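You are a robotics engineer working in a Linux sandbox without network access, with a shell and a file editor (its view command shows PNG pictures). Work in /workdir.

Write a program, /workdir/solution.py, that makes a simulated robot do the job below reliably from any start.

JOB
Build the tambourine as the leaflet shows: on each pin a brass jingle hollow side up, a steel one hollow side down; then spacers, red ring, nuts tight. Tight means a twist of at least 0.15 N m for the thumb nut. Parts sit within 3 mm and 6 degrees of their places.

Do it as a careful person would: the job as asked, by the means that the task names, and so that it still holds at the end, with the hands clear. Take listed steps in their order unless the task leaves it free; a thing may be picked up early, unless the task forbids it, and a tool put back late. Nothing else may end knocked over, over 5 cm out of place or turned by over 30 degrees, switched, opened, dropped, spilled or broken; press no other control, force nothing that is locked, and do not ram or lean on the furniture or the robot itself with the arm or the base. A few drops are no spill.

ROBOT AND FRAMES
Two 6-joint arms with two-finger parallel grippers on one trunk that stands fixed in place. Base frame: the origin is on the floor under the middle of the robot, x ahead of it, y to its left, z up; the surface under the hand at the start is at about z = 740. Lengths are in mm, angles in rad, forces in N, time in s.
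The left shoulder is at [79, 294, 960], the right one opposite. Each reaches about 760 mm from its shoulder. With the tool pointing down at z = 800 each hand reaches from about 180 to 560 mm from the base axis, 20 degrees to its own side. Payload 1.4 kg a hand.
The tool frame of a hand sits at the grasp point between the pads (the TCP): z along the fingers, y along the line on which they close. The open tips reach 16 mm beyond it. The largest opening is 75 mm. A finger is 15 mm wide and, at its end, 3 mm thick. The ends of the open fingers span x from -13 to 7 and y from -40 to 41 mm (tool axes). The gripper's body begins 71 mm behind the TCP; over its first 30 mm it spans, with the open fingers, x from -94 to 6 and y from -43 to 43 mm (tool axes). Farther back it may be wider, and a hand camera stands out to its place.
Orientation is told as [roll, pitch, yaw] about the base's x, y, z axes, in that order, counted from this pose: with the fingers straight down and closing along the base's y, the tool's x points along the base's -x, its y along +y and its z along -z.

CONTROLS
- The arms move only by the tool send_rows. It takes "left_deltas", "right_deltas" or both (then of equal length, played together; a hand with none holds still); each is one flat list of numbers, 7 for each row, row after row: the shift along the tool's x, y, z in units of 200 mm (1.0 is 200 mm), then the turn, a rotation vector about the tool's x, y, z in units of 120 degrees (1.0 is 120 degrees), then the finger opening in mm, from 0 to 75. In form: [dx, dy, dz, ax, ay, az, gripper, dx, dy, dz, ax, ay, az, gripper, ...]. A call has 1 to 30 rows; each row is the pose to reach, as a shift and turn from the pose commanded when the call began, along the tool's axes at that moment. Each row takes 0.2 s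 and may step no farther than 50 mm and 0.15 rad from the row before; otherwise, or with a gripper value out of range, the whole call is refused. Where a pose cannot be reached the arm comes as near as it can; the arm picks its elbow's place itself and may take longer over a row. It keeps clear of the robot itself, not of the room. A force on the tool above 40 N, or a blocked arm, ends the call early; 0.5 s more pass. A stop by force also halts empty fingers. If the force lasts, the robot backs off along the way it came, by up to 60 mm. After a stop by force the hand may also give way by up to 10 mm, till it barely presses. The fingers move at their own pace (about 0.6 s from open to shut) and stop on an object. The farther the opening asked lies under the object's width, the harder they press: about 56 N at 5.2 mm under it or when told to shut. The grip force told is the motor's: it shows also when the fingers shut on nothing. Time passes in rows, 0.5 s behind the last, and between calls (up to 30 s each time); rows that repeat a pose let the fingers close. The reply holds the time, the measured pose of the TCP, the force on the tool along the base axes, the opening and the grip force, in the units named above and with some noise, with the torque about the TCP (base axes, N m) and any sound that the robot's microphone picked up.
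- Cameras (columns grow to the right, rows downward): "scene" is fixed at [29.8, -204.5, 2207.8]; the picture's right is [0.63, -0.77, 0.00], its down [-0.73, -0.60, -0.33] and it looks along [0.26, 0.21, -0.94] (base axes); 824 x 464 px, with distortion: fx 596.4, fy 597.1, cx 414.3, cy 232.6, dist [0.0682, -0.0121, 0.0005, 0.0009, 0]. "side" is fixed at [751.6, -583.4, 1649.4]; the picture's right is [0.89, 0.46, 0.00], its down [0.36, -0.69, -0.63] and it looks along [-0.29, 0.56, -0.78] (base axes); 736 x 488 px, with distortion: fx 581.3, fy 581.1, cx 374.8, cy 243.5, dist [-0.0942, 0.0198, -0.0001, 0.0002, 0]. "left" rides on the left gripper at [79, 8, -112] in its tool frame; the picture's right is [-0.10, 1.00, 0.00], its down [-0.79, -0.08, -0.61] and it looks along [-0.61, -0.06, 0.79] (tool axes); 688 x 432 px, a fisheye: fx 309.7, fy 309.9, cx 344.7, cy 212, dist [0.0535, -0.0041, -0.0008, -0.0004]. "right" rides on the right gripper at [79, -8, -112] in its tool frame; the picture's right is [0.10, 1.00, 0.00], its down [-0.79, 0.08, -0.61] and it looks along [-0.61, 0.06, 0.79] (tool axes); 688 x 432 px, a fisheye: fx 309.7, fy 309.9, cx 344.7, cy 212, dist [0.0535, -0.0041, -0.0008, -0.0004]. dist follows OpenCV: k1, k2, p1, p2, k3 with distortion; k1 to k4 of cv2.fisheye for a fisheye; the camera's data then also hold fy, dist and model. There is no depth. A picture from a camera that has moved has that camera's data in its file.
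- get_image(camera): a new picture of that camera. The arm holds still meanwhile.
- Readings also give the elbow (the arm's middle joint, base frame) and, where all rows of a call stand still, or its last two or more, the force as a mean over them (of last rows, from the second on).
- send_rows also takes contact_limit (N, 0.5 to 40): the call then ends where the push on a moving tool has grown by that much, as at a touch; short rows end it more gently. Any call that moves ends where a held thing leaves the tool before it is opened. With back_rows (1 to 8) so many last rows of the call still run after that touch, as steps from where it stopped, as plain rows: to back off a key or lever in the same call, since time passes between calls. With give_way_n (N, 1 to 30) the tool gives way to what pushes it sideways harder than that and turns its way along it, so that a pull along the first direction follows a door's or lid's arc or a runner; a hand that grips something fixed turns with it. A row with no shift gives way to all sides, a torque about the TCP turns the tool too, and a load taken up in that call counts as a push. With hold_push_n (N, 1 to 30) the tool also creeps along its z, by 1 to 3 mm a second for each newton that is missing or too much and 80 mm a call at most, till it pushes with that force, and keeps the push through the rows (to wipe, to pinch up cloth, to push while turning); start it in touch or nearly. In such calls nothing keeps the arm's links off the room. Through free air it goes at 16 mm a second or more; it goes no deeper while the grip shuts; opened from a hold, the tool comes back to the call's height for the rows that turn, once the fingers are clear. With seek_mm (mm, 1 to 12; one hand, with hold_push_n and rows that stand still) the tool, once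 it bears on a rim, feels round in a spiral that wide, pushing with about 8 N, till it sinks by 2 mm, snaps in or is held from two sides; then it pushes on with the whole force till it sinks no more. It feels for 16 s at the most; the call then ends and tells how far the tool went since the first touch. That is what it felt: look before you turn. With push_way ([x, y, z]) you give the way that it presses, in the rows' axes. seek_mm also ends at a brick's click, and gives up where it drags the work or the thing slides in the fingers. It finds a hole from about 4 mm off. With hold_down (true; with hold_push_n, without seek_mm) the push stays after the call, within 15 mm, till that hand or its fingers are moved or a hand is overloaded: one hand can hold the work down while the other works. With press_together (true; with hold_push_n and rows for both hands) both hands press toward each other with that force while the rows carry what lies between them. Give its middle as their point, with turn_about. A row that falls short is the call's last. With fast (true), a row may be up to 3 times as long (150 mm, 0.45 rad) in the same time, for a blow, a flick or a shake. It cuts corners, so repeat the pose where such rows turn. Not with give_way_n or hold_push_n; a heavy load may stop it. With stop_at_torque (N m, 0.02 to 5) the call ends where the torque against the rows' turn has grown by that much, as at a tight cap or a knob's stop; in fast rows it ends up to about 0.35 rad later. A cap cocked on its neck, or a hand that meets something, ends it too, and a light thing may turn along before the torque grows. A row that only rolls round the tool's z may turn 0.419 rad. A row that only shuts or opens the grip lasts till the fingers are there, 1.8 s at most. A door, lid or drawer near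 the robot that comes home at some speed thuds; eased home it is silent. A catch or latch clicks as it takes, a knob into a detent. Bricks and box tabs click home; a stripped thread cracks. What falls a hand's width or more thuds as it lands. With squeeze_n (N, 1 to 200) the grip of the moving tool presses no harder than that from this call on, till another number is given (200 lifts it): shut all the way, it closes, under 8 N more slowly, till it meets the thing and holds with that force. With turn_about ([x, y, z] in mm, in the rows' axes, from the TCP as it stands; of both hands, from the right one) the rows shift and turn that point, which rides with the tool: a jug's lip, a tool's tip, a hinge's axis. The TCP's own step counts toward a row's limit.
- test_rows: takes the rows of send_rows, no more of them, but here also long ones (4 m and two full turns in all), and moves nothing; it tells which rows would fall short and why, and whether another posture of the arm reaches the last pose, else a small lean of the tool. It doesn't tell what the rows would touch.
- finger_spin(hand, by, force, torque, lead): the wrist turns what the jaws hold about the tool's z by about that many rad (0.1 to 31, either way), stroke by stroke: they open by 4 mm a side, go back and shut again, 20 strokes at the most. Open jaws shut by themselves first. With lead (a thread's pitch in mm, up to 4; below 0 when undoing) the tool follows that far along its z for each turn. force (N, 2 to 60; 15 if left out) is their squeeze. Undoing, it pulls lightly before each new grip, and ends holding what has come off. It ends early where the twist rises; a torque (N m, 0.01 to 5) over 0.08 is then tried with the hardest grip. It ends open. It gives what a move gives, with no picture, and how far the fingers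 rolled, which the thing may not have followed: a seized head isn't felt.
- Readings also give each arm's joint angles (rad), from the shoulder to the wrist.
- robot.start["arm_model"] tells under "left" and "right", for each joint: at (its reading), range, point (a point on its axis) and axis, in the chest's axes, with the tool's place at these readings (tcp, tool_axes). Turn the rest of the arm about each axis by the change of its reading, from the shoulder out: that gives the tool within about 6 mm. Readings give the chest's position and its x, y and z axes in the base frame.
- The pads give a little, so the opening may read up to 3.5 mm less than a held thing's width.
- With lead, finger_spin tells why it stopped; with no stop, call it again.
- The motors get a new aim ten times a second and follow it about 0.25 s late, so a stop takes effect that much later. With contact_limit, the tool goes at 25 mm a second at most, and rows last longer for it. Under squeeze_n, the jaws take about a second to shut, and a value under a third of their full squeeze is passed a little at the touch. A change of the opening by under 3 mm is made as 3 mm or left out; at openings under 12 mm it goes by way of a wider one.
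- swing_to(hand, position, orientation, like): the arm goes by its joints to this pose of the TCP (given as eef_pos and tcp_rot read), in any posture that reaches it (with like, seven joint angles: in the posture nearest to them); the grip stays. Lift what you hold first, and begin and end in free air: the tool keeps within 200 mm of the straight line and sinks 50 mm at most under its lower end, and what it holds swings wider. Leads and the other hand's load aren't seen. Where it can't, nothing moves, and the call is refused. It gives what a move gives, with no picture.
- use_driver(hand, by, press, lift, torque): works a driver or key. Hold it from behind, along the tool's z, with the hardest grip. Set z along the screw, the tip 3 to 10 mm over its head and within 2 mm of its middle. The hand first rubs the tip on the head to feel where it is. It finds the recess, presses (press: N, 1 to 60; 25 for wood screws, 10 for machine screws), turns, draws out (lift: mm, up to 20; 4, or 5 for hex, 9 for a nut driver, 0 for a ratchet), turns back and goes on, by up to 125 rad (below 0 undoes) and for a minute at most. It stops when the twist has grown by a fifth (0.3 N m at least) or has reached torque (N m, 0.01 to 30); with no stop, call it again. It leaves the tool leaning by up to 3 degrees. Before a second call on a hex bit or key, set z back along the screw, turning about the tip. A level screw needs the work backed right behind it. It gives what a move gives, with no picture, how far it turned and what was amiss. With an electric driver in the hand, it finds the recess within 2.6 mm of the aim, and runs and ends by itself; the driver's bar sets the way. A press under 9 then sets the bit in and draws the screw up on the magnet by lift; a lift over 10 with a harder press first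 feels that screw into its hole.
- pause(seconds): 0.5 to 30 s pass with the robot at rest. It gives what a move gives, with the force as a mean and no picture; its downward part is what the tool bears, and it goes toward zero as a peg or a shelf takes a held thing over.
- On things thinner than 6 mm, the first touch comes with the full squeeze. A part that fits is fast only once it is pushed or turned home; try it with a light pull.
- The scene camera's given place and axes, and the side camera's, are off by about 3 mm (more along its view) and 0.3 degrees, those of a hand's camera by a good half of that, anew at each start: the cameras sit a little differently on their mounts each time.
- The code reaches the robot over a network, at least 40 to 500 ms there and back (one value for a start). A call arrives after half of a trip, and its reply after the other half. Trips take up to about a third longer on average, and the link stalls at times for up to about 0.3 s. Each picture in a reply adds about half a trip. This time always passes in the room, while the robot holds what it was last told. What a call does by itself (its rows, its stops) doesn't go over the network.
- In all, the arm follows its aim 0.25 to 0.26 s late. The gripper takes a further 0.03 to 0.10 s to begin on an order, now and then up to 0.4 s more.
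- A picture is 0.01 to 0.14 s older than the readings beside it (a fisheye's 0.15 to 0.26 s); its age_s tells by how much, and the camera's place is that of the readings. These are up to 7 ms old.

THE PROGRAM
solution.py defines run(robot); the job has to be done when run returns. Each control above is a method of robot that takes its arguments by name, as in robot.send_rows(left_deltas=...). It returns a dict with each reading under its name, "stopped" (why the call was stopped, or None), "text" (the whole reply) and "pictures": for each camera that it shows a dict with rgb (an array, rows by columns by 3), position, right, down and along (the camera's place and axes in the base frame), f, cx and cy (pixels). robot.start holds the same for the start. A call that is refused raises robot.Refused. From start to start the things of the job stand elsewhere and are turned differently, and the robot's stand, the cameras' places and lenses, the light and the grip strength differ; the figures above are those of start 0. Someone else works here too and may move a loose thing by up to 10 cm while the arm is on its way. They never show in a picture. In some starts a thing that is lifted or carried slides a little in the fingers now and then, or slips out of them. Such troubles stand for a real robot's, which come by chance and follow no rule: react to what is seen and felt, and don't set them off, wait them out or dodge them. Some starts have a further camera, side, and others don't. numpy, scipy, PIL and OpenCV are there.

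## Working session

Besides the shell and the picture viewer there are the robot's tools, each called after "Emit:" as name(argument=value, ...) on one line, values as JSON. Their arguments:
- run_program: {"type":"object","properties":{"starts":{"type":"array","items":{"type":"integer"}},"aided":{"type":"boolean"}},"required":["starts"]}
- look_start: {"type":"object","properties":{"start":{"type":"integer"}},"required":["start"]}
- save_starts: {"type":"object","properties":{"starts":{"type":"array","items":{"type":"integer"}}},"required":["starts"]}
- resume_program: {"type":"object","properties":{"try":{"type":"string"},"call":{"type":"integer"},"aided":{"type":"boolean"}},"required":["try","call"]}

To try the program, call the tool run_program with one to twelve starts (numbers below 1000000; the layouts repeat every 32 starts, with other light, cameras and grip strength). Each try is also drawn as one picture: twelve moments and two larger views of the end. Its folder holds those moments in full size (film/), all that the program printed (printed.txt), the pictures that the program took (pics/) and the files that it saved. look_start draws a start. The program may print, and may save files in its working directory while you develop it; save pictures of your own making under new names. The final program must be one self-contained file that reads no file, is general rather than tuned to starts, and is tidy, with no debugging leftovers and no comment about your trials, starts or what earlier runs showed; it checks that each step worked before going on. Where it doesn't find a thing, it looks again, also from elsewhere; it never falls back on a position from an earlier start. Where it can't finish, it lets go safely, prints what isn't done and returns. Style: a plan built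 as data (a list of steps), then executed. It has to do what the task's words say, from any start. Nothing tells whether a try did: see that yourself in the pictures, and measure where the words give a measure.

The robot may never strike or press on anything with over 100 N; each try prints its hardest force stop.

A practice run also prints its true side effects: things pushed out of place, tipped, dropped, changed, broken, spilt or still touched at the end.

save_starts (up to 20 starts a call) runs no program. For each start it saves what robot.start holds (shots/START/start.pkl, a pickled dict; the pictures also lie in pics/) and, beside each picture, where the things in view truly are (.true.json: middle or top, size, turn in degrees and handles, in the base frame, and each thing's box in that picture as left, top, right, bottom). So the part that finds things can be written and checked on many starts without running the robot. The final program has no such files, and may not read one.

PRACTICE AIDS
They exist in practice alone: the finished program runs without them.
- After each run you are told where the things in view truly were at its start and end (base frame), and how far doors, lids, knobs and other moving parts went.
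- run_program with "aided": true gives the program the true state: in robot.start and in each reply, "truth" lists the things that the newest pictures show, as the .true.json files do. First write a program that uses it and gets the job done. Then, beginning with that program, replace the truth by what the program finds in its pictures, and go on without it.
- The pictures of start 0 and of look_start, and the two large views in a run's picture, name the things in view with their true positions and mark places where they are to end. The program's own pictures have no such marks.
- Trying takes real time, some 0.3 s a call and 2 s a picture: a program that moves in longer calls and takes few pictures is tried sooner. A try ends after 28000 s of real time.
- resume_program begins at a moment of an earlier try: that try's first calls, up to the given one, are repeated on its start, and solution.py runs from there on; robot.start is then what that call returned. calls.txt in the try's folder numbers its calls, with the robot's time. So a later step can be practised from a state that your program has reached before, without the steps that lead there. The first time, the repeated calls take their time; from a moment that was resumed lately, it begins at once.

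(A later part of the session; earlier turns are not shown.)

Emit:
run_program(starts=[0,1,2,3,5,7,9,10,11,15,16,17], aided=true)

```text
start 0: the program ran to its end; ended at 854 s after 419 calls; force stops 0; side effects: none; picture: runs/033_start0/film.png
truly, at the start (base frame, mm): pin ring middle [399.0, 110.0, 763.0], turned -120.0 degrees; top ring middle [689.0, 389.0, 745.0], turned -73.0 degrees; brass jingle middle [337.0, -103.0, 761.0], turned -88.0 degrees; steel jingle middle [493.0, -99.0, 761.0], turned -88.0 degrees; brass jingle middle [339.0, -181.0, 761.0], turned -88.0 degrees; steel jingle middle [495.0, -177.0, 761.0], turned -88.0 degrees; brass jingle middle [341.0, -259.0, 761.0], turned -88.0 degrees; steel jingle middle [497.0, -255.0, 761.0], turned -88.0 degrees; brass jingle middle [415.0, -101.0, 761.0], turned -88.0 degrees; steel jingle middle [571.0, -97.0, 761.0], turned -88.0 degrees; brass jingle middle [417.0, -179.0, 761.0], turned -88.0 degrees; steel jingle middle [573.0, -175.0, 761.0], turned -88.0 degrees; brass jingle middle [419.0, -257.0, 761.0], turned -88.0 degrees; steel jingle middle [575.0, -253.0, 761.0], turned -88.0 degrees; spacer middle [245.0, 353.0, 748.0], turned -161.0 degrees; spacer middle [564.0, 167.0, 748.0], turned -102.0 degrees
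truly, at the end (base frame, mm): pin ring middle [346.0, 41.0, 763.0], turned -78.0 degrees; top ring middle [689.0, 389.0, 745.0], turned -73.0 degrees; brass jingle middle [400.0, 110.0, 755.0], turned -23.0 degrees; steel jingle middle [259.0, 53.0, 760.0], turned -95.0 degrees; brass jingle middle [259.0, 53.0, 755.0], turned -17.0 degrees; steel jingle middle [343.0, 128.0, 760.0], turned -101.0 degrees; brass jingle middle [344.0, 129.0, 755.0], turned -87.0 degrees; steel jingle middle [400.0, 110.0, 760.0], turned -96.0 degrees; brass jingle middle [423.0, 0.0, 755.0], turned -13.0 degrees; steel jingle middle [424.0, -1.0, 760.0], turned -20.0 degrees; brass jingle middle [379.0, -41.0, 755.0], turned -146.0 degrees; steel jingle middle [379.0, -41.0, 760.0], turned -123.0 degrees; brass jingle middle [271.0, -6.0, 755.0], turned 2.0 degrees; steel jingle middle [271.0, -6.0, 760.0], turned 8.0 degrees; spacer middle [209.0, 431.0, 748.0], turned -159.0 degrees; spacer middle [362.0, 317.0, 747.0], turned -109.0 degrees
put a brass jingle on pin 1: the fingers do not come to rest round the brass jingle
put a brass jingle on pin 1: the fingers do not come to rest round the brass jingle
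put a spacer on stud 3: the tambourine is not where it was
put a spacer on stud 3: the tambourine is not where it was
put a spacer on stud 3: the left hand stopped: stopped in row 11 (left hand): the held thing left the tool; the commanded pose is now the measured one
put a spacer on stud 3: the fingers do not come to rest round the spacer
put a spacer on stud 3: the left hand stopped: stopped in row 16 (left hand): the arm was blocked (arm near the robot's body); the commanded pose is now the measured one

start 1: the program ran to its end; ended at 1885 s after 901 calls; force stops 0; side effects: none; picture: runs/033_start1/film.png
truly, at the start (base frame, mm): pin ring middle [561.0, -21.0, 763.0], turned -10.0 degrees; top ring middle [519.0, 276.0, 745.0], turned 81.0 degrees; brass jingle middle [423.0, -196.0, 761.0], turned -93.0 degrees; steel jingle middle [579.0, -205.0, 761.0], turned -93.0 degrees; brass jingle middle [418.0, -274.0, 761.0], turned -93.0 degrees; steel jingle middle [574.0, -283.0, 761.0], turned -93.0 degrees; brass jingle middle [414.0, -352.0, 761.0], turned -93.0 degrees; steel jingle middle [569.0, -361.0, 761.0], turned -93.0 degrees; brass jingle middle [501.0, -201.0, 761.0], turned -93.0 degrees; steel jingle middle [656.0, -210.0, 761.0], turned -93.0 degrees; brass jingle middle [496.0, -278.0, 761.0], turned -93.0 degrees; steel jingle middle [652.0, -288.0, 761.0], turned -93.0 degrees; brass jingle middle [491.0, -356.0, 761.0], turned -93.0 degrees; steel jingle middle [647.0, -365.0, 761.0], turned -93.0 degrees; spacer middle [284.0, -81.0, 748.0], turned 76.0 degrees; spacer middle [417.0, 76.0, 748.0], turned 139.0 degrees
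truly, at the end (base frame, mm): pin ring middle [337.0, 45.0, 763.0], turned 41.0 degrees; top ring middle [337.0, 45.0, 773.0], turned 40.0 degrees; brass jingle middle [250.0, 60.0, 755.0], turned -12.0 degrees; steel jingle middle [250.0, 60.0, 760.0], turned -6.0 degrees; brass jingle middle [336.0, 134.0, 755.0], turned -151.0 degrees; steel jingle middle [336.0, 134.0, 760.0], turned 111.0 degrees; brass jingle middle [392.0, 113.0, 755.0], turned 3.0 degrees; steel jingle middle [392.0, 113.0, 760.0], turned 11.0 degrees; brass jingle middle [413.0, 2.0, 755.0], turned -6.0 degrees; steel jingle middle [413.0, 2.0, 760.0], turned 1.0 degrees; brass jingle middle [367.0, -37.0, 755.0], turned -143.0 degrees; steel jingle middle [367.0, -37.0, 760.0], turned 32.0 degrees; brass jingle middle [261.0, 0.0, 755.0], turned 2.0 degrees; steel jingle middle [261.0, 0.0, 760.0], turned 13.0 degrees; spacer middle [307.0, -37.0, 760.0], turned 160.0 degrees; spacer middle [423.0, 62.0, 760.0], turned 57.0 degrees
try the nut on stud 3 again: the tambourine is not where it was
try the nut on stud 3 again: the tambourine is not where it was
try the nut on stud 3 again: the tambourine is not where it was
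try the nut on stud 3 again: the tambourine is not where it was
try the nut on stud 3 again: the tambourine is not where it was

start 2: the program ran to its end; ended at 405 s after 163 calls; force stops 0; side effects: none; picture: runs/033_start2/film.png
truly, at the start (base frame, mm): pin ring middle [494.0, 112.0, 763.0], turned -9.0 degrees; top ring middle [581.0, 373.0, 745.0], turned -96.0 degrees; brass jingle middle [369.0, -65.0, 761.0], turned -102.0 degrees; steel jingle middle [521.0, -98.0, 761.0], turned -102.0 degrees; brass jingle middle [352.0, -141.0, 761.0], turned -102.0 degrees; steel jingle middle [504.0, -174.0, 761.0], turned -102.0 degrees; brass jingle middle [335.0, -217.0, 761.0], turned -102.0 degrees; steel jingle middle [488.0, -250.0, 761.0], turned -102.0 degrees; brass jingle middle [445.0, -81.0, 761.0], turned -102.0 degrees; steel jingle middle [597.0, -115.0, 761.0], turned -102.0 degrees; brass jingle middle [428.0, -158.0, 761.0], turned -102.0 degrees; steel jingle middle [581.0, -191.0, 761.0], turned -102.0 degrees; brass jingle middle [412.0, -234.0, 761.0], turned -102.0 degrees; steel jingle middle [564.0, -267.0, 761.0], turned -102.0 degrees; spacer middle [640.0, 123.0, 748.0], turned 95.0 degrees; spacer middle [302.0, 196.0, 748.0], turned -15.0 degrees
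truly, at the end (base frame, mm): pin ring middle [370.0, 81.0, 763.0], turned 45.0 degrees; top ring middle [581.0, 373.0, 745.0], turned -96.0 degrees; brass jingle middle [420.0, 153.0, 755.0], turned 162.0 degrees; steel jingle middle [521.0, -98.0, 761.0], turned -102.0 degrees; brass jingle middle [352.0, -141.0, 761.0], turned -102.0 degrees; steel jingle middle [504.0, -174.0, 761.0], turned -102.0 degrees; brass jingle middle [335.0, -217.0, 761.0], turned -102.0 degrees; steel jingle middle [487.0, -250.0, 761.0], turned -102.0 degrees; brass jingle middle [445.0, -81.0, 761.0], turned -102.0 degrees; steel jingle middle [597.0, -115.0, 761.0], turned -102.0 degrees; brass jingle middle [428.0, -157.0, 761.0], turned -102.0 degrees; steel jingle middle [580.0, -191.0, 761.0], turned -102.0 degrees; brass jingle middle [240.0, 400.0, 743.0], turned -4.0 degrees; steel jingle middle [564.0, -267.0, 761.0], turned -102.0 degrees; spacer middle [640.0, 123.0, 748.0], turned 95.0 degrees; spacer middle [302.0, 196.0, 748.0], turned -15.0 degrees
move the pin ring within reach of both hands: the left hand stopped: stopped in row 13 (left hand): the held thing left the tool; the commanded pose is now the measured one
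put a brass jingle on pin 2: the tambourine is not where it was
put a brass jingle on pin 2: the tambourine is not where it was
put a brass jingle on pin 2: the tambourine is not where it was
put a brass jingle on pin 2: the tambourine is not where it was
put a brass jingle on pin 2: the left hand stopped: stopped in row 10 (left hand): the held thing left the tool; the commanded pose is now the measured one

start 3: the program ran to its end; ended at 1169 s after 487 calls; force stops 0; side effects: none; picture: runs/033_start3/film.png
truly, at the start (base frame, mm): pin ring middle [638.0, 25.0, 763.0], turned -167.0 degrees; top ring middle [557.0, 334.0, 745.0], turned -94.0 degrees; brass jingle middle [397.0, -148.0, 761.0], turned -92.0 degrees; steel jingle middle [553.0, -153.0, 761.0], turned -92.0 degrees; brass jingle middle [394.0, -226.0, 761.0], turned -92.0 degrees; steel jingle middle [550.0, -231.0, 761.0], turned -92.0 degrees; brass jingle middle [392.0, -304.0, 761.0], turned -92.0 degrees; steel jingle middle [548.0, -309.0, 761.0], turned -92.0 degrees; brass jingle middle [475.0, -151.0, 761.0], turned -92.0 degrees; steel jingle middle [631.0, -155.0, 761.0], turned -92.0 degrees; brass jingle middle [472.0, -229.0, 761.0], turned -92.0 degrees; steel jingle middle [628.0, -233.0, 761.0], turned -92.0 degrees; brass jingle middle [470.0, -307.0, 761.0], turned -92.0 degrees; steel jingle middle [626.0, -311.0, 761.0], turned -92.0 degrees; spacer middle [480.0, 162.0, 748.0], turned -149.0 degrees; spacer middle [483.0, -57.0, 748.0], turned -69.0 degrees
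truly, at the end (base frame, mm): pin ring middle [334.0, 45.0, 763.0], turned 160.0 degrees; top ring middle [334.0, 46.0, 777.0], turned 160.0 degrees; brass jingle middle [247.0, 60.0, 755.0], turned -23.0 degrees; steel jingle middle [247.0, 60.0, 760.0], turned -10.0 degrees; brass jingle middle [334.0, 133.0, 755.0], turned -151.0 degrees; steel jingle middle [333.0, 133.0, 760.0], turned 137.0 degrees; brass jingle middle [390.0, 112.0, 755.0], turned 4.0 degrees; steel jingle middle [390.0, 112.0, 760.0], turned -88.0 degrees; brass jingle middle [410.0, 1.0, 755.0], turned -8.0 degrees; steel jingle middle [410.0, 1.0, 760.0], turned -8.0 degrees; brass jingle middle [364.0, -38.0, 755.0], turned -137.0 degrees; steel jingle middle [258.0, 1.0, 760.0], turned -15.0 degrees; brass jingle middle [257.0, 1.0, 755.0], turned 1.0 degrees; steel jingle middle [364.0, -38.0, 760.0], turned 13.0 degrees; spacer middle [421.0, 60.0, 760.0], turned 111.0 degrees; spacer middle [304.0, -37.0, 760.0], turned 162.0 degrees
put a steel jingle on pin 4: the steel jingle is not where it was seen
put a steel jingle on pin 7: the fingers missed the steel jingle
put a spacer on stud 6: the spacer is not where it was seen
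put the red ring on: the red ring does not lie on the spacers
put the red ring on: the red ring is not where it was
put the red ring on: the red ring is not where it was
put the red ring on: the red ring is not where it was
put the red ring on: the red ring is not where it was

start 5: the program ran to its end; ended at 2224 s after 956 calls; force stops 0; side effects: none; picture: runs/033_start5/film.png
truly, at the start (base frame, mm): pin ring middle [586.0, -29.0, 763.0], turned -89.0 degrees; top ring middle [578.0, 245.0, 745.0], turned -95.0 degrees; brass jingle middle [386.0, -254.0, 761.0], turned -76.0 degrees; steel jingle middle [537.0, -215.0, 761.0], turned -76.0 degrees; brass jingle middle [406.0, -329.0, 761.0], turned -76.0 degrees; steel jingle middle [557.0, -290.0, 761.0], turned -76.0 degrees; brass jingle middle [425.0, -405.0, 761.0], turned -76.0 degrees; steel jingle middle [576.0, -366.0, 761.0], turned -76.0 degrees; brass jingle middle [462.0, -234.0, 761.0], turned -76.0 degrees; steel jingle middle [613.0, -195.0, 761.0], turned -76.0 degrees; brass jingle middle [481.0, -310.0, 761.0], turned -76.0 degrees; steel jingle middle [632.0, -271.0, 761.0], turned -76.0 degrees; brass jingle middle [501.0, -385.0, 761.0], turned -76.0 degrees; steel jingle middle [652.0, -346.0, 761.0], turned -76.0 degrees; spacer middle [431.0, 304.0, 748.0], turned -47.0 degrees; spacer middle [270.0, 252.0, 748.0], turned 117.0 degrees
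truly, at the end (base frame, mm): pin ring middle [335.0, 51.0, 763.0], turned -97.0 degrees; top ring middle [335.0, 52.0, 773.0], turned 143.0 degrees; brass jingle middle [408.0, 100.0, 755.0], turned 22.0 degrees; steel jingle middle [408.0, 100.0, 760.0], turned -69.0 degrees; brass jingle middle [360.0, 135.0, 755.0], turned 44.0 degrees; steel jingle middle [361.0, 135.0, 760.0], turned 40.0 degrees; brass jingle middle [256.0, 91.0, 755.0], turned 39.0 degrees; steel jingle middle [257.0, 90.0, 760.0], turned 23.0 degrees; brass jingle middle [249.0, 31.0, 755.0], turned 8.0 degrees; steel jingle middle [250.0, 31.0, 760.0], turned 12.0 degrees; brass jingle middle [340.0, -37.0, 755.0], turned 65.0 degrees; steel jingle middle [340.0, -37.0, 760.0], turned 64.0 degrees; brass jingle middle [395.0, -12.0, 755.0], turned 19.0 degrees; steel jingle middle [395.0, -12.0, 760.0], turned 55.0 degrees; spacer middle [300.0, 132.0, 760.0], turned -166.0 degrees; spacer middle [422.0, 42.0, 760.0], turned 42.0 degrees
put the red ring on: the left hand stopped: stopped in row 5 (left hand): the held thing left the tool; the commanded pose is now the measured one

start 7: the program ran to its end; ended at 637 s after 324 calls; force stops 0; side effects: none; picture: runs/033_start7/film.png
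truly, at the start (base frame, mm): pin ring middle [514.0, 117.0, 763.0], turned 152.0 degrees; top ring middle [669.0, 435.0, 745.0], turned 101.0 degrees; brass jingle middle [400.0, -180.0, 761.0], turned -82.0 degrees; steel jingle middle [555.0, -159.0, 761.0], turned -82.0 degrees; brass jingle middle [411.0, -257.0, 761.0], turned -82.0 degrees; steel jingle middle [565.0, -236.0, 761.0], turned -82.0 degrees; brass jingle middle [421.0, -334.0, 761.0], turned -82.0 degrees; steel jingle middle [576.0, -313.0, 761.0], turned -82.0 degrees; brass jingle middle [477.0, -169.0, 761.0], turned -82.0 degrees; steel jingle middle [632.0, -148.0, 761.0], turned -82.0 degrees; brass jingle middle [488.0, -247.0, 761.0], turned -82.0 degrees; steel jingle middle [643.0, -226.0, 761.0], turned -82.0 degrees; brass jingle middle [498.0, -324.0, 761.0], turned -82.0 degrees; steel jingle middle [653.0, -303.0, 761.0], turned -82.0 degrees; spacer middle [612.0, -49.0, 748.0], turned 174.0 degrees; spacer middle [438.0, 450.0, 748.0], turned 155.0 degrees
truly, at the end (base frame, mm): pin ring middle [347.0, 29.0, 763.0], turned 159.0 degrees; top ring middle [669.0, 435.0, 745.0], turned 101.0 degrees; brass jingle middle [348.0, 116.0, 755.0], turned -139.0 degrees; steel jingle middle [348.0, 116.0, 760.0], turned 133.0 degrees; brass jingle middle [404.0, 95.0, 755.0], turned -150.0 degrees; steel jingle middle [404.0, 95.0, 760.0], turned 132.0 degrees; brass jingle middle [261.0, 45.0, 755.0], turned 16.0 degrees; steel jingle middle [261.0, 45.0, 760.0], turned -86.0 degrees; brass jingle middle [376.0, -54.0, 755.0], turned -142.0 degrees; steel jingle middle [205.0, -365.0, 743.0], turned 29.0 degrees; brass jingle middle [270.0, -14.0, 755.0], turned 9.0 degrees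; steel jingle middle [270.0, -14.0, 760.0], turned 9.0 degrees; brass jingle middle [422.0, -17.0, 755.0], turned 23.0 degrees; steel jingle middle [653.0, -303.0, 761.0], turned -82.0 degrees; spacer middle [612.0, -49.0, 748.0], turned 174.0 degrees; spacer middle [438.0, 450.0, 748.0], turned 155.0 degrees
put a steel jingle on pin 7: the steel jingle does not go onto post 7
put a steel jingle on pin 7: the right hand stopped: stopped in row 25 (right hand): the held thing left the tool; the commanded pose is now the measured one
put a steel jingle on pin 7: no steel jingle is within reach
put a steel jingle on pin 7: no steel jingle is within reach
put a steel jingle on pin 7: no steel jingle is within reach

start 9: the program ran to its end; ended at 1043 s after 443 calls; force stops 0; side effects: none; picture: runs/033_start9/film.png
truly, at the start (base frame, mm): pin ring middle [501.0, 57.0, 763.0], turned 70.0 degrees; top ring middle [530.0, 453.0, 745.0], turned 58.0 degrees; brass jingle middle [357.0, -144.0, 761.0], turned -92.0 degrees; steel jingle middle [513.0, -149.0, 761.0], turned -92.0 degrees; brass jingle middle [354.0, -222.0, 761.0], turned -92.0 degrees; steel jingle middle [510.0, -227.0, 761.0], turned -92.0 degrees; brass jingle middle [352.0, -300.0, 761.0], turned -92.0 degrees; steel jingle middle [508.0, -305.0, 761.0], turned -92.0 degrees; brass jingle middle [435.0, -147.0, 761.0], turned -92.0 degrees; steel jingle middle [591.0, -152.0, 761.0], turned -92.0 degrees; brass jingle middle [432.0, -225.0, 761.0], turned -92.0 degrees; steel jingle middle [588.0, -230.0, 761.0], turned -92.0 degrees; brass jingle middle [430.0, -302.0, 761.0], turned -92.0 degrees; steel jingle middle [586.0, -308.0, 761.0], turned -92.0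 degrees; spacer middle [603.0, 275.0, 748.0], turned -51.0 degrees; spacer middle [332.0, 138.0, 748.0], turned 15.0 degrees
truly, at the end (base frame, mm): pin ring middle [346.0, 46.0, 763.0], turned 44.0 degrees; top ring middle [345.0, 45.0, 777.0], turned 45.0 degrees; brass jingle middle [257.0, 53.0, 755.0], turned -26.0 degrees; steel jingle middle [258.0, 53.0, 760.0], turned -51.0 degrees; brass jingle middle [338.0, 133.0, 755.0], turned -144.0 degrees; steel jingle middle [339.0, 133.0, 760.0], turned -136.0 degrees; brass jingle middle [397.0, 117.0, 755.0], turned -92.0 degrees; steel jingle middle [396.0, 116.0, 760.0], turned -91.0 degrees; steel jingle middle [424.0, 7.0, 760.0], turned -8.0 degrees; brass jingle middle [382.0, -35.0, 755.0], turned -150.0 degrees; steel jingle middle [381.0, -35.0, 760.0], turned 9.0 degrees; brass jingle middle [272.0, -5.0, 755.0], turned 11.0 degrees; steel jingle middle [273.0, -5.0, 760.0], turned -103.0 degrees; spacer middle [322.0, -40.0, 760.0], turned -12.0 degrees; spacer middle [284.0, 108.0, 760.0], turned -69.0 degrees; spacer middle [431.0, 67.0, 760.0], turned -168.0 degrees
put the red ring on: the red ring does not lie on the spacers
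put the red ring on: the red ring is not where it was
put the red ring on: the red ring is not where it was
put the red ring on: the red ring is not where it was
put the red ring on: the red ring is not where it was

start 10: the program ran to its end; ended at 869 s after 420 calls; force stops 0; side effects: none; picture: runs/033_start10/film.png
truly, at the start (base frame, mm): pin ring middle [548.0, 149.0, 763.0], turned -94.0 degrees; top ring middle [676.0, 505.0, 745.0], turned -156.0 degrees; brass jingle middle [378.0, -28.0, 761.0], turned -102.0 degrees; steel jingle middle [530.0, -60.0, 761.0], turned -102.0 degrees; brass jingle middle [362.0, -104.0, 761.0], turned -102.0 degrees; steel jingle middle [514.0, -136.0, 761.0], turned -102.0 degrees; brass jingle middle [346.0, -181.0, 761.0], turned -102.0 degrees; steel jingle middle [498.0, -213.0, 761.0], turned -102.0 degrees; brass jingle middle [454.0, -44.0, 761.0], turned -102.0 degrees; steel jingle middle [607.0, -76.0, 761.0], turned -102.0 degrees; brass jingle middle [438.0, -120.0, 761.0], turned -102.0 degrees; steel jingle middle [591.0, -152.0, 761.0], turned -102.0 degrees; brass jingle middle [422.0, -197.0, 761.0], turned -102.0 degrees; steel jingle middle [575.0, -228.0, 761.0], turned -102.0 degrees; spacer middle [474.0, 498.0, 748.0], turned 12.0 degrees; spacer middle [497.0, 325.0, 748.0], turned -171.0 degrees
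truly, at the end (base frame, mm): pin ring middle [341.0, 117.0, 763.0], turned -77.0 degrees; top ring middle [676.0, 505.0, 745.0], turned -156.0 degrees; brass jingle middle [393.0, 187.0, 755.0], turned -171.0 degrees; steel jingle middle [541.0, -83.0, 758.0], turned -151.0 degrees; brass jingle middle [336.0, 205.0, 755.0], turned 85.0 degrees; steel jingle middle [337.0, 204.0, 760.0], turned -16.0 degrees; brass jingle middle [253.0, 127.0, 755.0], turned -18.0 degrees; steel jingle middle [394.0, 186.0, 760.0], turned -73.0 degrees; brass jingle middle [419.0, 76.0, 755.0], turned 108.0 degrees; steel jingle middle [374.0, 35.0, 760.0], turned 2.0 degrees; brass jingle middle [374.0, 35.0, 755.0], turned 27.0 degrees; steel jingle middle [267.0, 69.0, 760.0], turned 2.0 degrees; brass jingle middle [266.0, 69.0, 755.0], turned -28.0 degrees; steel jingle middle [253.0, 128.0, 760.0], turned -96.0 degrees; spacer middle [474.0, 498.0, 748.0], turned 12.0 degrees; spacer middle [497.0, 325.0, 748.0], turned -171.0 degrees
put a steel jingle on pin 2: the right hand stopped: stopped in row 1 (right hand): the held thing left the tool; the commanded pose is now the measured one
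put a steel jingle on pin 5: the fingers missed the steel jingle
put a steel jingle on pin 5: the fingers missed the steel jingle
put a steel jingle on pin 5: the steel jingle does not show between the fingers
put a steel jingle on pin 5: the right hand stopped: stopped in row 3 (right hand): the held thing left the tool; the commanded pose is now the measured one
put a steel jingle on pin 7: the fingers missed the steel jingle
put a steel jingle on pin 8: no steel jingle is within reach
put a steel jingle on pin 8: no steel jingle is within reach
put a steel jingle on pin 8: no steel jingle is within reach
put a steel jingle on pin 8: no steel jingle is within reach
put a steel jingle on pin 8: no steel jingle is within reach

start 11: the program ran to its end; ended at 881 s after 426 calls; force stops 3, the hardest at 40 N; side effects: none; picture: runs/033_start11/film.png
truly, at the start (base frame, mm): pin ring middle [551.0, 22.0, 763.0], turned 156.0 degrees; top ring middle [589.0, 294.0, 745.0], turned 88.0 degrees; brass jingle middle [406.0, -185.0, 761.0], turned -104.0 degrees; steel jingle middle [557.0, -224.0, 761.0], turned -104.0 degrees; brass jingle middle [386.0, -261.0, 761.0], turned -104.0 degrees; steel jingle middle [538.0, -300.0, 761.0], turned -104.0 degrees; brass jingle middle [367.0, -337.0, 761.0], turned -104.0 degrees; steel jingle middle [518.0, -375.0, 761.0], turned -104.0 degrees; brass jingle middle [481.0, -205.0, 761.0], turned -104.0 degrees; steel jingle middle [632.0, -243.0, 761.0], turned -104.0 degrees; brass jingle middle [462.0, -280.0, 761.0], turned -104.0 degrees; steel jingle middle [613.0, -319.0, 761.0], turned -104.0 degrees; brass jingle middle [443.0, -356.0, 761.0], turned -104.0 degrees; steel jingle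 middle [594.0, -394.0, 761.0], turned -104.0 degrees; spacer middle [357.0, 145.0, 748.0], turned -49.0 degrees; spacer middle [297.0, 155.0, 748.0], turned -118.0 degrees
truly, at the end (base frame, mm): pin ring middle [337.0, 17.0, 763.0], turned 156.0 degrees; top ring middle [589.0, 294.0, 745.0], turned 88.0 degrees; brass jingle middle [251.0, 38.0, 755.0], turned -27.0 degrees; steel jingle middle [251.0, 38.0, 760.0], turned -23.0 degrees; brass jingle middle [343.0, 104.0, 755.0], turned -65.0 degrees; steel jingle middle [344.0, 105.0, 760.0], turned -147.0 degrees; brass jingle middle [398.0, 79.0, 755.0], turned -155.0 degrees; steel jingle middle [398.0, 79.0, 760.0], turned 172.0 degrees; brass jingle middle [408.0, -32.0, 755.0], turned -16.0 degrees; steel jingle middle [409.0, -33.0, 760.0], turned -15.0 degrees; brass jingle middle [360.0, -68.0, 755.0], turned 35.0 degrees; steel jingle middle [360.0, -68.0, 760.0], turned 35.0 degrees; brass jingle middle [257.0, -22.0, 755.0], turned -9.0 degrees; steel jingle middle [257.0, -22.0, 760.0], turned -26.0 degrees; spacer middle [357.0, 145.0, 748.0], turned -49.0 degrees; spacer middle [424.0, 26.0, 760.0], turned 160.0 degrees
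put a spacer on stud 3: the fingers do not come to rest round the spacer
put a spacer on stud 3: the left hand stopped: stopped in row 12 (left hand): the force on the tool passed its limit at 40 N (the readings are from after the stop); the commanded pose is now the measured one
put a spacer on stud 3: the fingers do not come to rest round the spacer
put a spacer on stud 3: the left hand stopped: stopped in row 8 (left hand): the force on the tool passed its limit at 40 N (the readings are from after the stop); the commanded pose is now the measured one
put a spacer on stud 3: the left hand stopped: stopped in row 14 (left hand): the force on the tool passed its limit at 40 N (the readings are from after the stop); the commanded pose is now the measured one

start 15: the program ran to its end; ended at 1995 s after 878 calls; force stops 1, the hardest at 40 N; side effects: none; picture: runs/033_start15/film.png
truly, at the start (base frame, mm): pin ring middle [498.0, 22.0, 763.0], turned -104.0 degrees; top ring middle [480.0, 291.0, 745.0], turned -90.0 degrees; brass jingle middle [338.0, -187.0, 761.0], turned -90.0 degrees; steel jingle middle [494.0, -185.0, 761.0], turned -90.0 degrees; brass jingle middle [338.0, -265.0, 761.0], turned -90.0 degrees; steel jingle middle [494.0, -263.0, 761.0], turned -90.0 degrees; brass jingle middle [339.0, -343.0, 761.0], turned -90.0 degrees; steel jingle middle [495.0, -341.0, 761.0], turned -90.0 degrees; brass jingle middle [416.0, -186.0, 761.0], turned -90.0 degrees; steel jingle middle [572.0, -185.0, 761.0], turned -90.0 degrees; brass jingle middle [416.0, -264.0, 761.0], turned -90.0 degrees; steel jingle middle [572.0, -263.0, 761.0], turned -90.0 degrees; brass jingle middle [417.0, -342.0, 761.0], turned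 -90.0 degrees; steel jingle middle [573.0, -341.0, 761.0], turned -90.0 degrees; spacer middle [626.0, 169.0, 748.0], turned 129.0 degrees; spacer middle [608.0, 350.0, 748.0], turned 138.0 degrees
truly, at the end (base frame, mm): pin ring middle [363.0, 41.0, 763.0], turned -80.0 degrees; top ring middle [363.0, 41.0, 773.0], turned -81.0 degrees; brass jingle middle [277.0, 56.0, 755.0], turned -33.0 degrees; steel jingle middle [277.0, 56.0, 760.0], turned -50.0 degrees; brass jingle middle [421.0, 107.0, 755.0], turned -15.0 degrees; steel jingle middle [421.0, 107.0, 760.0], turned -98.0 degrees; brass jingle middle [364.0, 128.0, 755.0], turned -133.0 degrees; steel jingle middle [364.0, 128.0, 760.0], turned 65.0 degrees; brass jingle middle [439.0, -5.0, 755.0], turned -4.0 degrees; steel jingle middle [439.0, -5.0, 760.0], turned -20.0 degrees; brass jingle middle [287.0, -3.0, 755.0], turned -151.0 degrees; steel jingle middle [392.0, -42.0, 760.0], turned -108.0 degrees; brass jingle middle [392.0, -43.0, 755.0], turned -125.0 degrees; steel jingle middle [287.0, -3.0, 760.0], turned 15.0 degrees; spacer middle [333.0, -41.0, 760.0], turned -154.0 degrees; spacer middle [308.0, 108.0, 760.0], turned -14.0 degrees
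move the pin ring within reach of both hands: the left hand stopped: stopped in row 7 (left hand): the held thing left the tool; the commanded pose is now the measured one
calibrate the right arm on the pin ring: the pin ring is not where it was seen
screw a nut tight on stud 6: no nut shows on stud 6
screw a nut tight on stud 6: the nut does not show between the fingers
screw a nut tight on stud 6: the left hand stopped: stopped in row 13 (left hand): the arm was blocked (hand on something outside); the commanded pose is now the measured one
screw a nut tight on stud 6: the left hand stopped: stopped in row 15 (left hand): the arm was blocked (hand on something outside); the commanded pose is now the measured one
screw a nut tight on stud 6: the left hand stopped: stopped in row 7 (left hand): the force on the tool passed its limit at 40 N (the readings are from after the stop); the commanded pose is now the measured one

start 16: the program ran to its end; ended at 2215 s after 982 calls; force stops 0; side effects: none; picture: runs/033_start16/film.png
truly, at the start (base frame, mm): pin ring middle [640.0, 138.0, 763.0], turned -73.0 degrees; top ring middle [648.0, 389.0, 745.0], turned -89.0 degrees; brass jingle middle [401.0, -74.0, 761.0], turned -90.0 degrees; steel jingle middle [557.0, -73.0, 761.0], turned -90.0 degrees; brass jingle middle [401.0, -152.0, 761.0], turned -90.0 degrees; steel jingle middle [557.0, -151.0, 761.0], turned -90.0 degrees; brass jingle middle [401.0, -230.0, 761.0], turned -90.0 degrees; steel jingle middle [557.0, -229.0, 761.0], turned -90.0 degrees; brass jingle middle [479.0, -74.0, 761.0], turned -90.0 degrees; steel jingle middle [635.0, -73.0, 761.0], turned -90.0 degrees; brass jingle middle [479.0, -152.0, 761.0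], turned -90.0 degrees; steel jingle middle [635.0, -151.0, 761.0], turned -90.0 degrees; brass jingle middle [479.0, -230.0, 761.0], turned -90.0 degrees; steel jingle middle [635.0, -229.0, 761.0], turned -90.0 degrees; spacer middle [297.0, 271.0, 748.0], turned -51.0 degrees; spacer middle [451.0, 179.0, 748.0], turned 175.0 degrees
truly, at the end (base frame, mm): pin ring middle [337.0, 87.0, 763.0], turned -99.0 degrees; top ring middle [337.0, 88.0, 773.0], turned 21.0 degrees; brass jingle middle [412.0, 133.0, 755.0], turned 117.0 degrees; steel jingle middle [260.0, 130.0, 760.0], turned -14.0 degrees; brass jingle middle [260.0, 130.0, 755.0], turned -14.0 degrees; steel jingle middle [365.0, 170.0, 760.0], turned -13.0 degrees; brass jingle middle [365.0, 170.0, 755.0], turned -79.0 degrees; steel jingle middle [412.0, 133.0, 760.0], turned -99.0 degrees; brass jingle middle [394.0, 20.0, 755.0], turned 2.0 degrees; steel jingle middle [393.0, 20.0, 760.0], turned 4.0 degrees; brass jingle middle [337.0, -1.0, 755.0], turned 30.0 degrees; steel jingle middle [338.0, -1.0, 760.0], turned 34.0 degrees; brass jingle middle [250.0, 71.0, 755.0], turned -4.0 degrees; steel jingle middle [250.0, 71.0, 760.0], turned -13.0 degrees; spacer middle [423.0, 73.0, 760.0], turned -172.0 degrees; spacer middle [281.0, 19.0, 760.0], turned -112.0 degrees

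start 17: the program ran to its end; ended at 1874 s after 953 calls; force stops 1, the hardest at 41 N; side effects: none; picture: runs/033_start17/film.png
truly, at the start (base frame, mm): pin ring middle [516.0, 136.0, 763.0], turned 167.0 degrees; top ring middle [606.0, 399.0, 745.0], turned -9.0 degrees; brass jingle middle [402.0, -110.0, 761.0], turned -101.0 degrees; steel jingle middle [555.0, -140.0, 761.0], turned -101.0 degrees; brass jingle middle [387.0, -187.0, 761.0], turned -101.0 degrees; steel jingle middle [540.0, -216.0, 761.0], turned -101.0 degrees; brass jingle middle [372.0, -263.0, 761.0], turned -101.0 degrees; steel jingle middle [525.0, -293.0, 761.0], turned -101.0 degrees; brass jingle middle [478.0, -125.0, 761.0], turned -101.0 degrees; steel jingle middle [632.0, -155.0, 761.0], turned -101.0 degrees; brass jingle middle [463.0, -202.0, 761.0], turned -101.0 degrees; steel jingle middle [617.0, -231.0, 761.0], turned -101.0 degrees; brass jingle middle [448.0, -278.0, 761.0], turned -101.0 degrees; steel jingle middle [602.0, -308.0, 761.0], turned -101.0 degrees; spacer middle [571.0, -23.0, 748.0], turned 26.0 degrees; spacer middle [352.0, 90.0, 748.0], turned 101.0 degrees
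truly, at the end (base frame, mm): pin ring middle [339.0, 53.0, 763.0], turned 155.0 degrees; top ring middle [339.0, 54.0, 773.0], turned -85.0 degrees; brass jingle middle [254.0, 76.0, 755.0], turned -138.0 degrees; steel jingle middle [254.0, 76.0, 760.0], turned -15.0 degrees; brass jingle middle [346.0, 141.0, 755.0], turned -172.0 degrees; steel jingle middle [346.0, 141.0, 760.0], turned 131.0 degrees; brass jingle middle [400.0, 116.0, 755.0], turned -7.0 degrees; steel jingle middle [400.0, 116.0, 760.0], turned -109.0 degrees; brass jingle middle [411.0, 4.0, 755.0], turned -27.0 degrees; steel jingle middle [411.0, 3.0, 760.0], turned -16.0 degrees; brass jingle middle [362.0, -31.0, 755.0], turned 30.0 degrees; steel jingle middle [362.0, -32.0, 760.0], turned -1.0 degrees; brass jingle middle [259.0, 16.0, 755.0], turned -11.0 degrees; steel jingle middle [259.0, 16.0, 760.0], turned -22.0 degrees; spacer middle [303.0, -26.0, 760.0], turned -73.0 degrees; spacer middle [427.0, 61.0, 760.0], turned 10.0 degrees
put a steel jingle on pin 5: the right hand stopped: stopped in row 2 (right hand): the held thing left the tool; the commanded pose is now the measured one
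put a spacer on stud 6: the spacer does not show between the fingers
screw a nut tight on stud 0: no nut shows on stud 0
screw a nut tight on stud 6: the left hand stopped: stopped in row 11 (left hand): the force on the tool passed its limit at 41 N (the readings are from after the stop); the commanded pose is now the measured one
screw a nut tight on stud 6: the left hand stopped: stopped in row 13 (left hand): the arm was blocked (hand on something outside); the commanded pose is now the measured one
screw a nut tight on stud 6: the left hand stopped: stopped in row 9 (left hand): the arm was blocked (hand on something outside); the commanded pose is now the measured one
screw a nut tight on stud 6: the left hand stopped: stopped in row 12 (left hand): the arm was blocked (hand on something outside); the commanded pose is now the measured one
screw a nut tight on stud 6: the left hand stopped: stopped in row 13 (left hand): the arm was blocked (hand on something outside); the commanded pose is now the measured one
```

```bash
cd /workdir; cat dev/pp.py dev/pz.py dev/st.py; grep -n -A28 "STEP put a spacer on stud 3 0" runs/033_start0/log.txt | cut -c1-170
```

```text
exec(open('/workdir/dev/lib.py').read())
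# pp.py run time... : montage of the pictures taken nearest to these clock times
run=sys.argv[1]; C=[(int(l.split()[0]),float(l.split()[1])) for l in open(f'/workdir/runs/{run}/calls.txt') if 'get_image' in l]
ims=[]
for t in sys.argv[2:]:
    c=min(C,key=lambda c:abs(c[1]-float(t))); f=picpath(run,c[0]); print(c,f); ims.append(cv2.resize(gam(cv2.imread(f)),(688,432)))
if len(ims)%2: ims.append(0*ims[0])
cv2.imwrite('/tmp/a.png',np.vstack([np.hstack(ims[k:k+2]) for k in range(0,len(ims),2)]))
exec(open('/workdir/dev/lib.py').read())
# pz.py run:time ... : zoomed crops round the fingertips
ims=[]
for a in sys.argv[1:]:
    run,t=a.split(':'); C=[(int(l.split()[0]),float(l.split()[1])) for l in open(f'/workdir/runs/{run}/calls.txt') if 'get_image' in l]
    c=min(C,key=lambda c:abs(c[1]-float(t))); f=picpath(run,c[0]); im=gam(cv2.imread(f))[130:290,245:455]
    im=cv2.resize(im,None,fx=2.5,fy=2.5,interpolation=cv2.INTER_CUBIC); cv2.putText(im,a,(4,14),0,.5,(0,255,255)); ims.append(im)
while len(ims)%3: ims.append(0*ims[0])
cv2.imwrite('/tmp/a.png',np.vstack([np.hstack(ims[k:k+3]) for k in range(0,len(ims),3)]))
exec(open('/workdir/dev/lib.py').read())
import os; os.chdir('/tmp'); exec(open('/workdir/dev/xc.py').read()); os.chdir('/workdir')
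def say(*a): print(*a)
np.set_printoptions(precision=1,suppress=True,linewidth=200)
360:745 STEP put a spacer on stud 3 0 call 363
361-754   fetch left spacer [561. 170.] lean 0.3 1.0 79 [ 1.9 -0.6 -1.2] [-0.7  2.2 -1.2]
362-758   approach left [-0.1  2.2  6.7 -7.5 -3.9  0.4] [-0.9 -0.4 -2.6]
363-758   around 0.97 77 [-0.3  1.5 -0.5] [-0.6 -1.9 -2.2]
364-762   approach left [ 1.7  4.3  0.6 -0.9 -0.6  1.3] [-1.1 -0.8 -2.3]
365-762   around 0.97 77 [ 0.4 -1.1 -0.4] [-1.1  0.4 -1. ]
366-765   closed 15.2 [-1.3 -0.1 13.3]
367-775   approach left [ 0.5  6.8  1.3 -3.1  1.2  2. ] [-0.5  0.4 -2.2]
368-775     held 1.17 17 [-1.4 -0.2 13.2] [ 1.2 -4.5]
369-775     ring 0.51 47 9 [-2.  -0.7 -0.1] [-0.2  0.1 -0.2]
370-775 TROUBLE the tambourine is not where it was
371-775 STEP put a spacer on stud 3 1 call 375
372-780 overview {'red ring': [[694.0, 388.0]], 'spacer': [[213.0, 423.0]], 'nut': [[366.0, 613.0], [609.0, 585.0], [247.0, 299.0]]}
373-790   approach right [-1.4  3.9 -2.7  4.9 -2.3 -2.7] [-0.2 -0.6 -0.9]
374-790   sight pin ring 0.76 67 2.9 [346.5  40.8 739.9] [ 0.1 -0.2] 12.0
375-802   approach left [-2.   6.9 -2.5  2.5 -3.6 -2.9] [-0.3  0.3 -1.5]
376-802     held 1.32 22 [-1.4 -0.4 13.2] [ 0.9 -4.5]
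377-802     ring 0.45 42 8 [1.3 1.4 0.1] [-0.1  0.1  0.2]
378-802 TROUBLE the tambourine is not where it was
379-802 STEP put a spacer on stud 3 2 call 384
380-805 ADRIFT left stopped in row 11 (left hand): the held thing left the tool; the commanded pose is now the measured one "50.0, -293.2, 1222.0]\nleft joints allow a tu
381-805 TROUBLE the left hand stopped: stopped in row 11 (left hand): the held thing left the tool; the commanded pose is now the measured one
382-805 STEP put a spacer on stud 3 3 call 385
383-809 overview {'red ring': [[694.0, 388.0]], 'spacer': [[367.0, 315.0], [213.0, 423.0]], 'nut': [[366.0, 613.0], [609.0, 585.0], [246.0, 298.0]]}
384-818   approach left [ 2.   1.1  1.3 -5.5  0.5  0.6] [ 0.2 -1.1 -0.9]
385-818   sight pin ring 0.91 73 2.3 [347.5  41.2 740.5] [ 0.4 -0. ] 12.6
386-825   approach left [-1.4  1.3  3.1 -3.8 -3.8  2. ] [-0.4 -0.1 -0.9]
387-825   sight pin ring 0.76 62 4.8 [346.9  40.6 739.4] [-0.5 -0.1] 12.1
388-832 ADRIFT left None "ning: 75.2\nright_grip_force: 0.1\nright_joint angles: [-0.644, -0.122, 0.0, 2.012, 1.286, 1.562, -0.204]\nright_elbow: [50.0, -293.2, 1222.0]\n
```

```bash
cd /workdir && for s in 0 1 2 3 5 7 9 10 11 15 16 17; do echo "== $s"; grep -B1 "TROUBLE the tambourine is not" runs/033_start$s/log.txt | grep " ring " | cut -c1-100; done; cat runs/033_start*/log.txt | awk '$2=="ring"{print $3,$4,$5}' | python -c "
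import sys,numpy as np
a=np.loadtxt(sys.stdin); print(len(a),np.percentile(a,[1,3,10,50],axis=0))"; sed -n 388,410p runs/033_start0/log.txt | cut -c1-150; grep -h "ADRIFT" runs/033_start*/log.txt | grep -v "torque grew" | sed -e 's/"[^"]*chest axes[^n]*n//' | cut -c1-260 | grep " None " | head -20
```

```text
== 0
775     ring 0.51 47 9 [-2.  -0.7 -0.1] [-0.2  0.1 -0.2]
802     ring 0.45 42 8 [1.3 1.4 0.1] [-0.1  0.1  0.2]
== 1
1812     ring 0.94 98 0 [-0.9  0.9 -0.1] [-0.1  0.  -1. ]
1830     ring 0.89 90 0 [-1.1 -1.5 -0.1] [-0.1  0.  -0. ]
1848     ring 0.89 88 0 [-1.1 -1.5 -0.3] [-0.1  0.  -0. ]
1866     ring 0.9 92 0 [-1.6 -1.3 -0.2] [-0.  0.  0.]
1884     ring 0.91 92 0 [-0.8 -0.7 -0.3] [-0.1  0.  -0. ]
== 2
287     ring 0.41 71 3 [-0.7 -0.1 -3.7] [0.1 0.1 0.1]
319     ring 0.4 75 5 [-0.3  3.  -3.6] [ 0.1 -0.  -0.1]
350     ring 0.39 74 5 [-0.8  2.  -3.1] [ 0.1  0.  -0.1]
380     ring 0.38 71 4 [ 0.1  2.4 -3.7] [ 0.1 -0.   0.1]
== 3
== 5
== 7
== 9
== 10
== 11
== 15
== 16
== 17
669 [[ 0.5372 25.36    1.    ]
 [ 0.6804 29.      1.    ]
 [ 0.75   41.      2.    ]
 [ 0.9    84.      5.    ]]
832 ADRIFT left None "ning: 75.2\nright_grip_force: 0.1\nright_joint angles: [-0.644, -0.122, 0.0, 2.012, 1.286, 1.562, -0.204]\nright_elbow: [50.0, -
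832   fetch left spacer [209. 433.] lean 0.0 1.0 79 [ 0.3 -0.   2.2] [0.3 1.9 2.2]
834 ADRIFT left None "ng: 75.2\nright_grip_force: 0.0\nright_joint angles: [-0.644, -0.122, 0.0, 2.012, 1.286, 1.562, -0.204]\nright_elbow: [50.0, -29
834   approach left [ 109.4 -276.7 -115.7  384.7    8.     6.9] [ 14.7 -15.3  70. ]
834   around 1.0 79 [-0.2 -1.1  0.4] [ 14.8 -14.2  69.6]
836 ADRIFT left None "ng: 75.2\nright_grip_force: 0.0\nright_joint angles: [-0.644, -0.122, 0.0, 2.012, 1.286, 1.562, -0.204]\nright_elbow: [50.0, -29
836   approach left [ 132.7 -378.5 -129.7  501.8    8.    40.2] [ 19.9 -16.6  90.2]
836   around 0.99 78 [-0.1  1.9 -1.9] [ 14.9 -13.1  67.7]
838 ADRIFT left None "ng: 75.2\nright_grip_force: 0.1\nright_joint angles: [-0.644, -0.122, 0.0, 2.012, 1.286, 1.562, -0.204]\nright_elbow: [50.0, -29
838   approach left [ 117.1 -479.4 -115.7  581.2    6.    56.4] [ 16.7 -16.  106.6]
838   around 1.0 79 [-1.  -1.9  3. ] [ 9.6 -6.7 66.2]
839 ADRIFT left None "ng: 75.2\nright_grip_force: 0.1\nright_joint angles: [-0.644, -0.122, 0.0, 2.012, 1.286, 1.562, -0.204]\nright_elbow: [50.0, -29
839   approach left [ 120.4 -508.3 -124.5  625.     4.6   61.2] [ 17.9 -15.7 112.8]
839   around 1.0 79 [ 0.3  0.9 -2.3] [ 8.6 -8.3 68.3]
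841 ADRIFT left None "ng: 75.2\nright_grip_force: 0.0\nright_joint angles: [-0.644, -0.122, 0.0, 2.012, 1.286, 1.562, -0.204]\nright_elbow: [50.0, -29
841   approach left [ 127.2 -557.5 -118.7  668.1    4.6   67. ] [ 18.4 -17.4 121.5]
841   around 1.0 79 [-0.  -0.  -0.5] [ 8.7 -8.5 68.9]
843 ADRIFT left None "ng: 75.2\nright_grip_force: 0.1\nright_joint angles: [-0.644, -0.122, 0.0, 2.012, 1.286, 1.562, -0.204]\nright_elbow: [50.0, -29
843   approach left [ 131.1 -589.6 -116.1  697.2    4.4   70.7] [ 19.1 -17.9 127.3]
843   around 0.99 78 [ 0.1  0.  -0.1] [ 8.8 -8.5 68.9]
843 TROUBLE the fingers do not come to rest round the spacer
843 STEP put a spacer on stud 3 4 call 414
848 overview {'red ring': [[694.0, 388.0]], 'spacer': [[367.0, 316.0], [213.0, 425.0]], 'nut': [[366.0, 614.0], [247.0, 299.0], [609.0, 585.0]]}
832 ADRIFT left None "ning: 75.2\nright_grip_force: 0.1\nright_joint angles: [-0.644, -0.122, 0.0, 2.012, 1.286, 1.562, -0.204]\nright_elbow: [50.0, -293.2, 1222.0]\nleft joints allow a turn about the tool's z of: [0.0, -0.349]\nchest position: [0.1, -0.0, 960
834 ADRIFT left None "ng: 75.2\nright_grip_force: 0.0\nright_joint angles: [-0.644, -0.122, 0.0, 2.012, 1.286, 1.562, -0.204]\nright_elbow: [50.0, -293.2, 1222.0]\nleft joints allow a turn about the tool's z of: [4.014, -0.349]\nchest position: [0.1, -0.0, 960
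836 ADRIFT left None "ng: 75.2\nright_grip_force: 0.0\nright_joint angles: [-0.644, -0.122, 0.0, 2.012, 1.286, 1.562, -0.204]\nright_elbow: [50.0, -293.2, 1222.0]\nleft joints allow a turn about the tool's z of: [4.014, -0.349]\nchest position: [0.1, -0.0, 960
838 ADRIFT left None "ng: 75.2\nright_grip_force: 0.1\nright_joint angles: [-0.644, -0.122, 0.0, 2.012, 1.286, 1.562, -0.204]\nright_elbow: [50.0, -293.2, 1222.0]\nleft joints allow a turn about the tool's z of: [4.014, -0.349]\nchest position: [0.1, -0.0, 960
839 ADRIFT left None "ng: 75.2\nright_grip_force: 0.1\nright_joint angles: [-0.644, -0.122, 0.0, 2.012, 1.286, 1.562, -0.204]\nright_elbow: [50.0, -293.2, 1222.0]\nleft joints allow a turn about the tool's z of: [4.014, -0.349]\nchest position: [0.1, -0.0, 960
841 ADRIFT left None "ng: 75.2\nright_grip_force: 0.0\nright_joint angles: [-0.644, -0.122, 0.0, 2.012, 1.286, 1.562, -0.204]\nright_elbow: [50.0, -293.2, 1222.0]\nleft joints allow a turn about the tool's z of: [4.014, -0.349]\nchest position: [0.1, -0.0, 960
843 ADRIFT left None "ng: 75.2\nright_grip_force: 0.1\nright_joint angles: [-0.644, -0.122, 0.0, 2.012, 1.286, 1.562, -0.204]\nright_elbow: [50.0, -293.2, 1222.0]\nleft joints allow a turn about the tool's z of: [4.014, -0.349]\nchest position: [0.1, -0.0, 960
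```

```bash
cd /workdir && python dev/pp.py 033_start0 775 802 && cp /tmp/a.png /tmp/b.png; grep -n -A14 "STEP put a brass jingle on pin 2 0" runs/033_start2/log.txt | cut -c1-150; grep -n -A22 "STEP put a brass jingle on pin 1 0" runs/033_start0/log.txt | cut -c1-150
```

```text
(375, 774.9) /workdir/runs/033_start0/pics/422_left.png
(384, 802.0) /workdir/runs/033_start0/pics/431_left.png
113:252 STEP put a brass jingle on pin 2 0 call 107
114-258   fetch left brass jingle [ 336. -221.] lean 0.24 0.27 13 [-2.3 -2.8  0.9] [-18.1 -83.1   2. ]
115-261   fetch left brass jingle [ 415. -243.] lean 0.48 0.8 55 [-6.1  5.1  7.9] [ 73.6 -20.7   9. ]
116-264   fetch left brass jingle [ 414. -258.] lean 0.72 0.43 51 [  4.1 -11.4 -16.4] [  6.3 -35.6  -7.4]
117-268   fetch left brass jingle [ 426. -270.] lean 0.84 0.94 111 [-16.4  31.5  15.7] [-2.  -4.5  8.3]
118-272   approach left [-1.5 -7.4 -1.5  2.  -0.  -0.2] [ 1.5 -0.6  4.7]
119-272   around 0.98 116 [-1.2  0.3 -0.9] [ 2.7 -1.   5.7]
120-277   approach left [ 0.6  1.3 -6.7  2.9  3.   3.4] [ 0.7 -1.1  1.3]
121-277   around 0.97 114 [ 0.8 -0.3 -0.1] [-0.6 -0.6 -0.2]
122-280   closed 44.6 [-1.   0.8  9.8]
123-287   approach left [-0.1  4.8 -0.1 -4.5  5.1  1.7] [ 0.3  0.7 -1.9]
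124-287     held 0.79 54 [-1.   0.1  9.8] [ 1.  -3.5]
125-287     ring 0.41 71 3 [-0.7 -0.1 -3.7] [0.1 0.1 0.1]
126-287 TROUBLE the tambourine is not where it was
127-287 STEP put a brass jingle on pin 2 1 call 123
74:154 STEP put a brass jingle on pin 1 0 call 58
75-168   fetch left brass jingle [ 342. -102.] lean 0.0 0.64 75 [0.2 0.1 1.4] [5.5 1.6 2.5]
76-172   approach left [-0.7 -2.6 -5.5  2.1 -0.3  0.1] [ 1.1 -1.2  2.5]
77-172   around 0.56 66 [-0.6 -0.   0.3] [ 1.7 -1.2  2.2]
78-177   approach left [ 2.1 -1.1  7.6 -2.1  3.   3.1] [-1.3  1.2 -1.1]
79-177   around 0.7 83 [ -7.6  -7.2 -12.7] [ 5.9  8.8 10.7]
80-181   approach left [ 1.9 -7.4 -6.   9.5  5.3  3.8] [ 0.4 -0.9  5.2]
81-181   around 0.55 65 [-0.9 -0.1 -1. ] [ 1.4 -0.9  5.9]
82-186   approach left [ -1.4 -11.7  -4.9   9.9   3.6   0.1] [ 1.8 -0.6  6.9]
83-186   around 0.58 69 [-0.3 -0.4 -0. ] [ 2.1 -0.   5.7]
84-190   approach left [ -0.1  -9.1 -12.6  14.8   2.    2.6] [ 1.4 -1.7  7.4]
85-190   around 0.58 69 [-0.6  0.2 -1.1] [ 1.7 -1.6  6.6]
86-195   approach left [  1.6 -14.   -8.2  18.    9.7   0.1] [ 1.3 -0.6  9. ]
87-195   around 0.58 69 [0.9 1.  0.3] [-0.1 -1.2  6.3]
88-195 TROUBLE the fingers do not come to rest round the brass jingle
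89-195 STEP put a brass jingle on pin 1 1 call 74
90-204 overview {'pin ring': [[352.0, 40.0]], 'red ring': [[694.0, 388.0]], 'brass jingle': [[424.0, -180.0], [422.0, -101.0], [348.0, -182.0], [426.0
91-216   fetch left brass jingle [ 342. -100.] lean 0.0 0.81 95 [-1.3 -1.9 -0.3] [4.2 0.9 0.8]
92-220   approach left [ -0.8   6.4   4.6 -10.3  -7.   -4.8] [-0.7 -0.3 -4.4]
93-220   around 0.66 78 [-0.4 -0.3  0.9] [-0.3 -0.  -5.3]
94-224   approach left [ -1.6   2.5   7.8 -12.1  -4.8   1.7] [-0.1  0.1 -3.3]
95-224   around 0.68 80 [ -7.   -6.2 -12.6] [ 7.1  6.5 10.8]
96-229   approach left [ 1.4 -6.4 -1.8  2.8  4.9  1.9] [ 0.6 -0.9  3.7]
```

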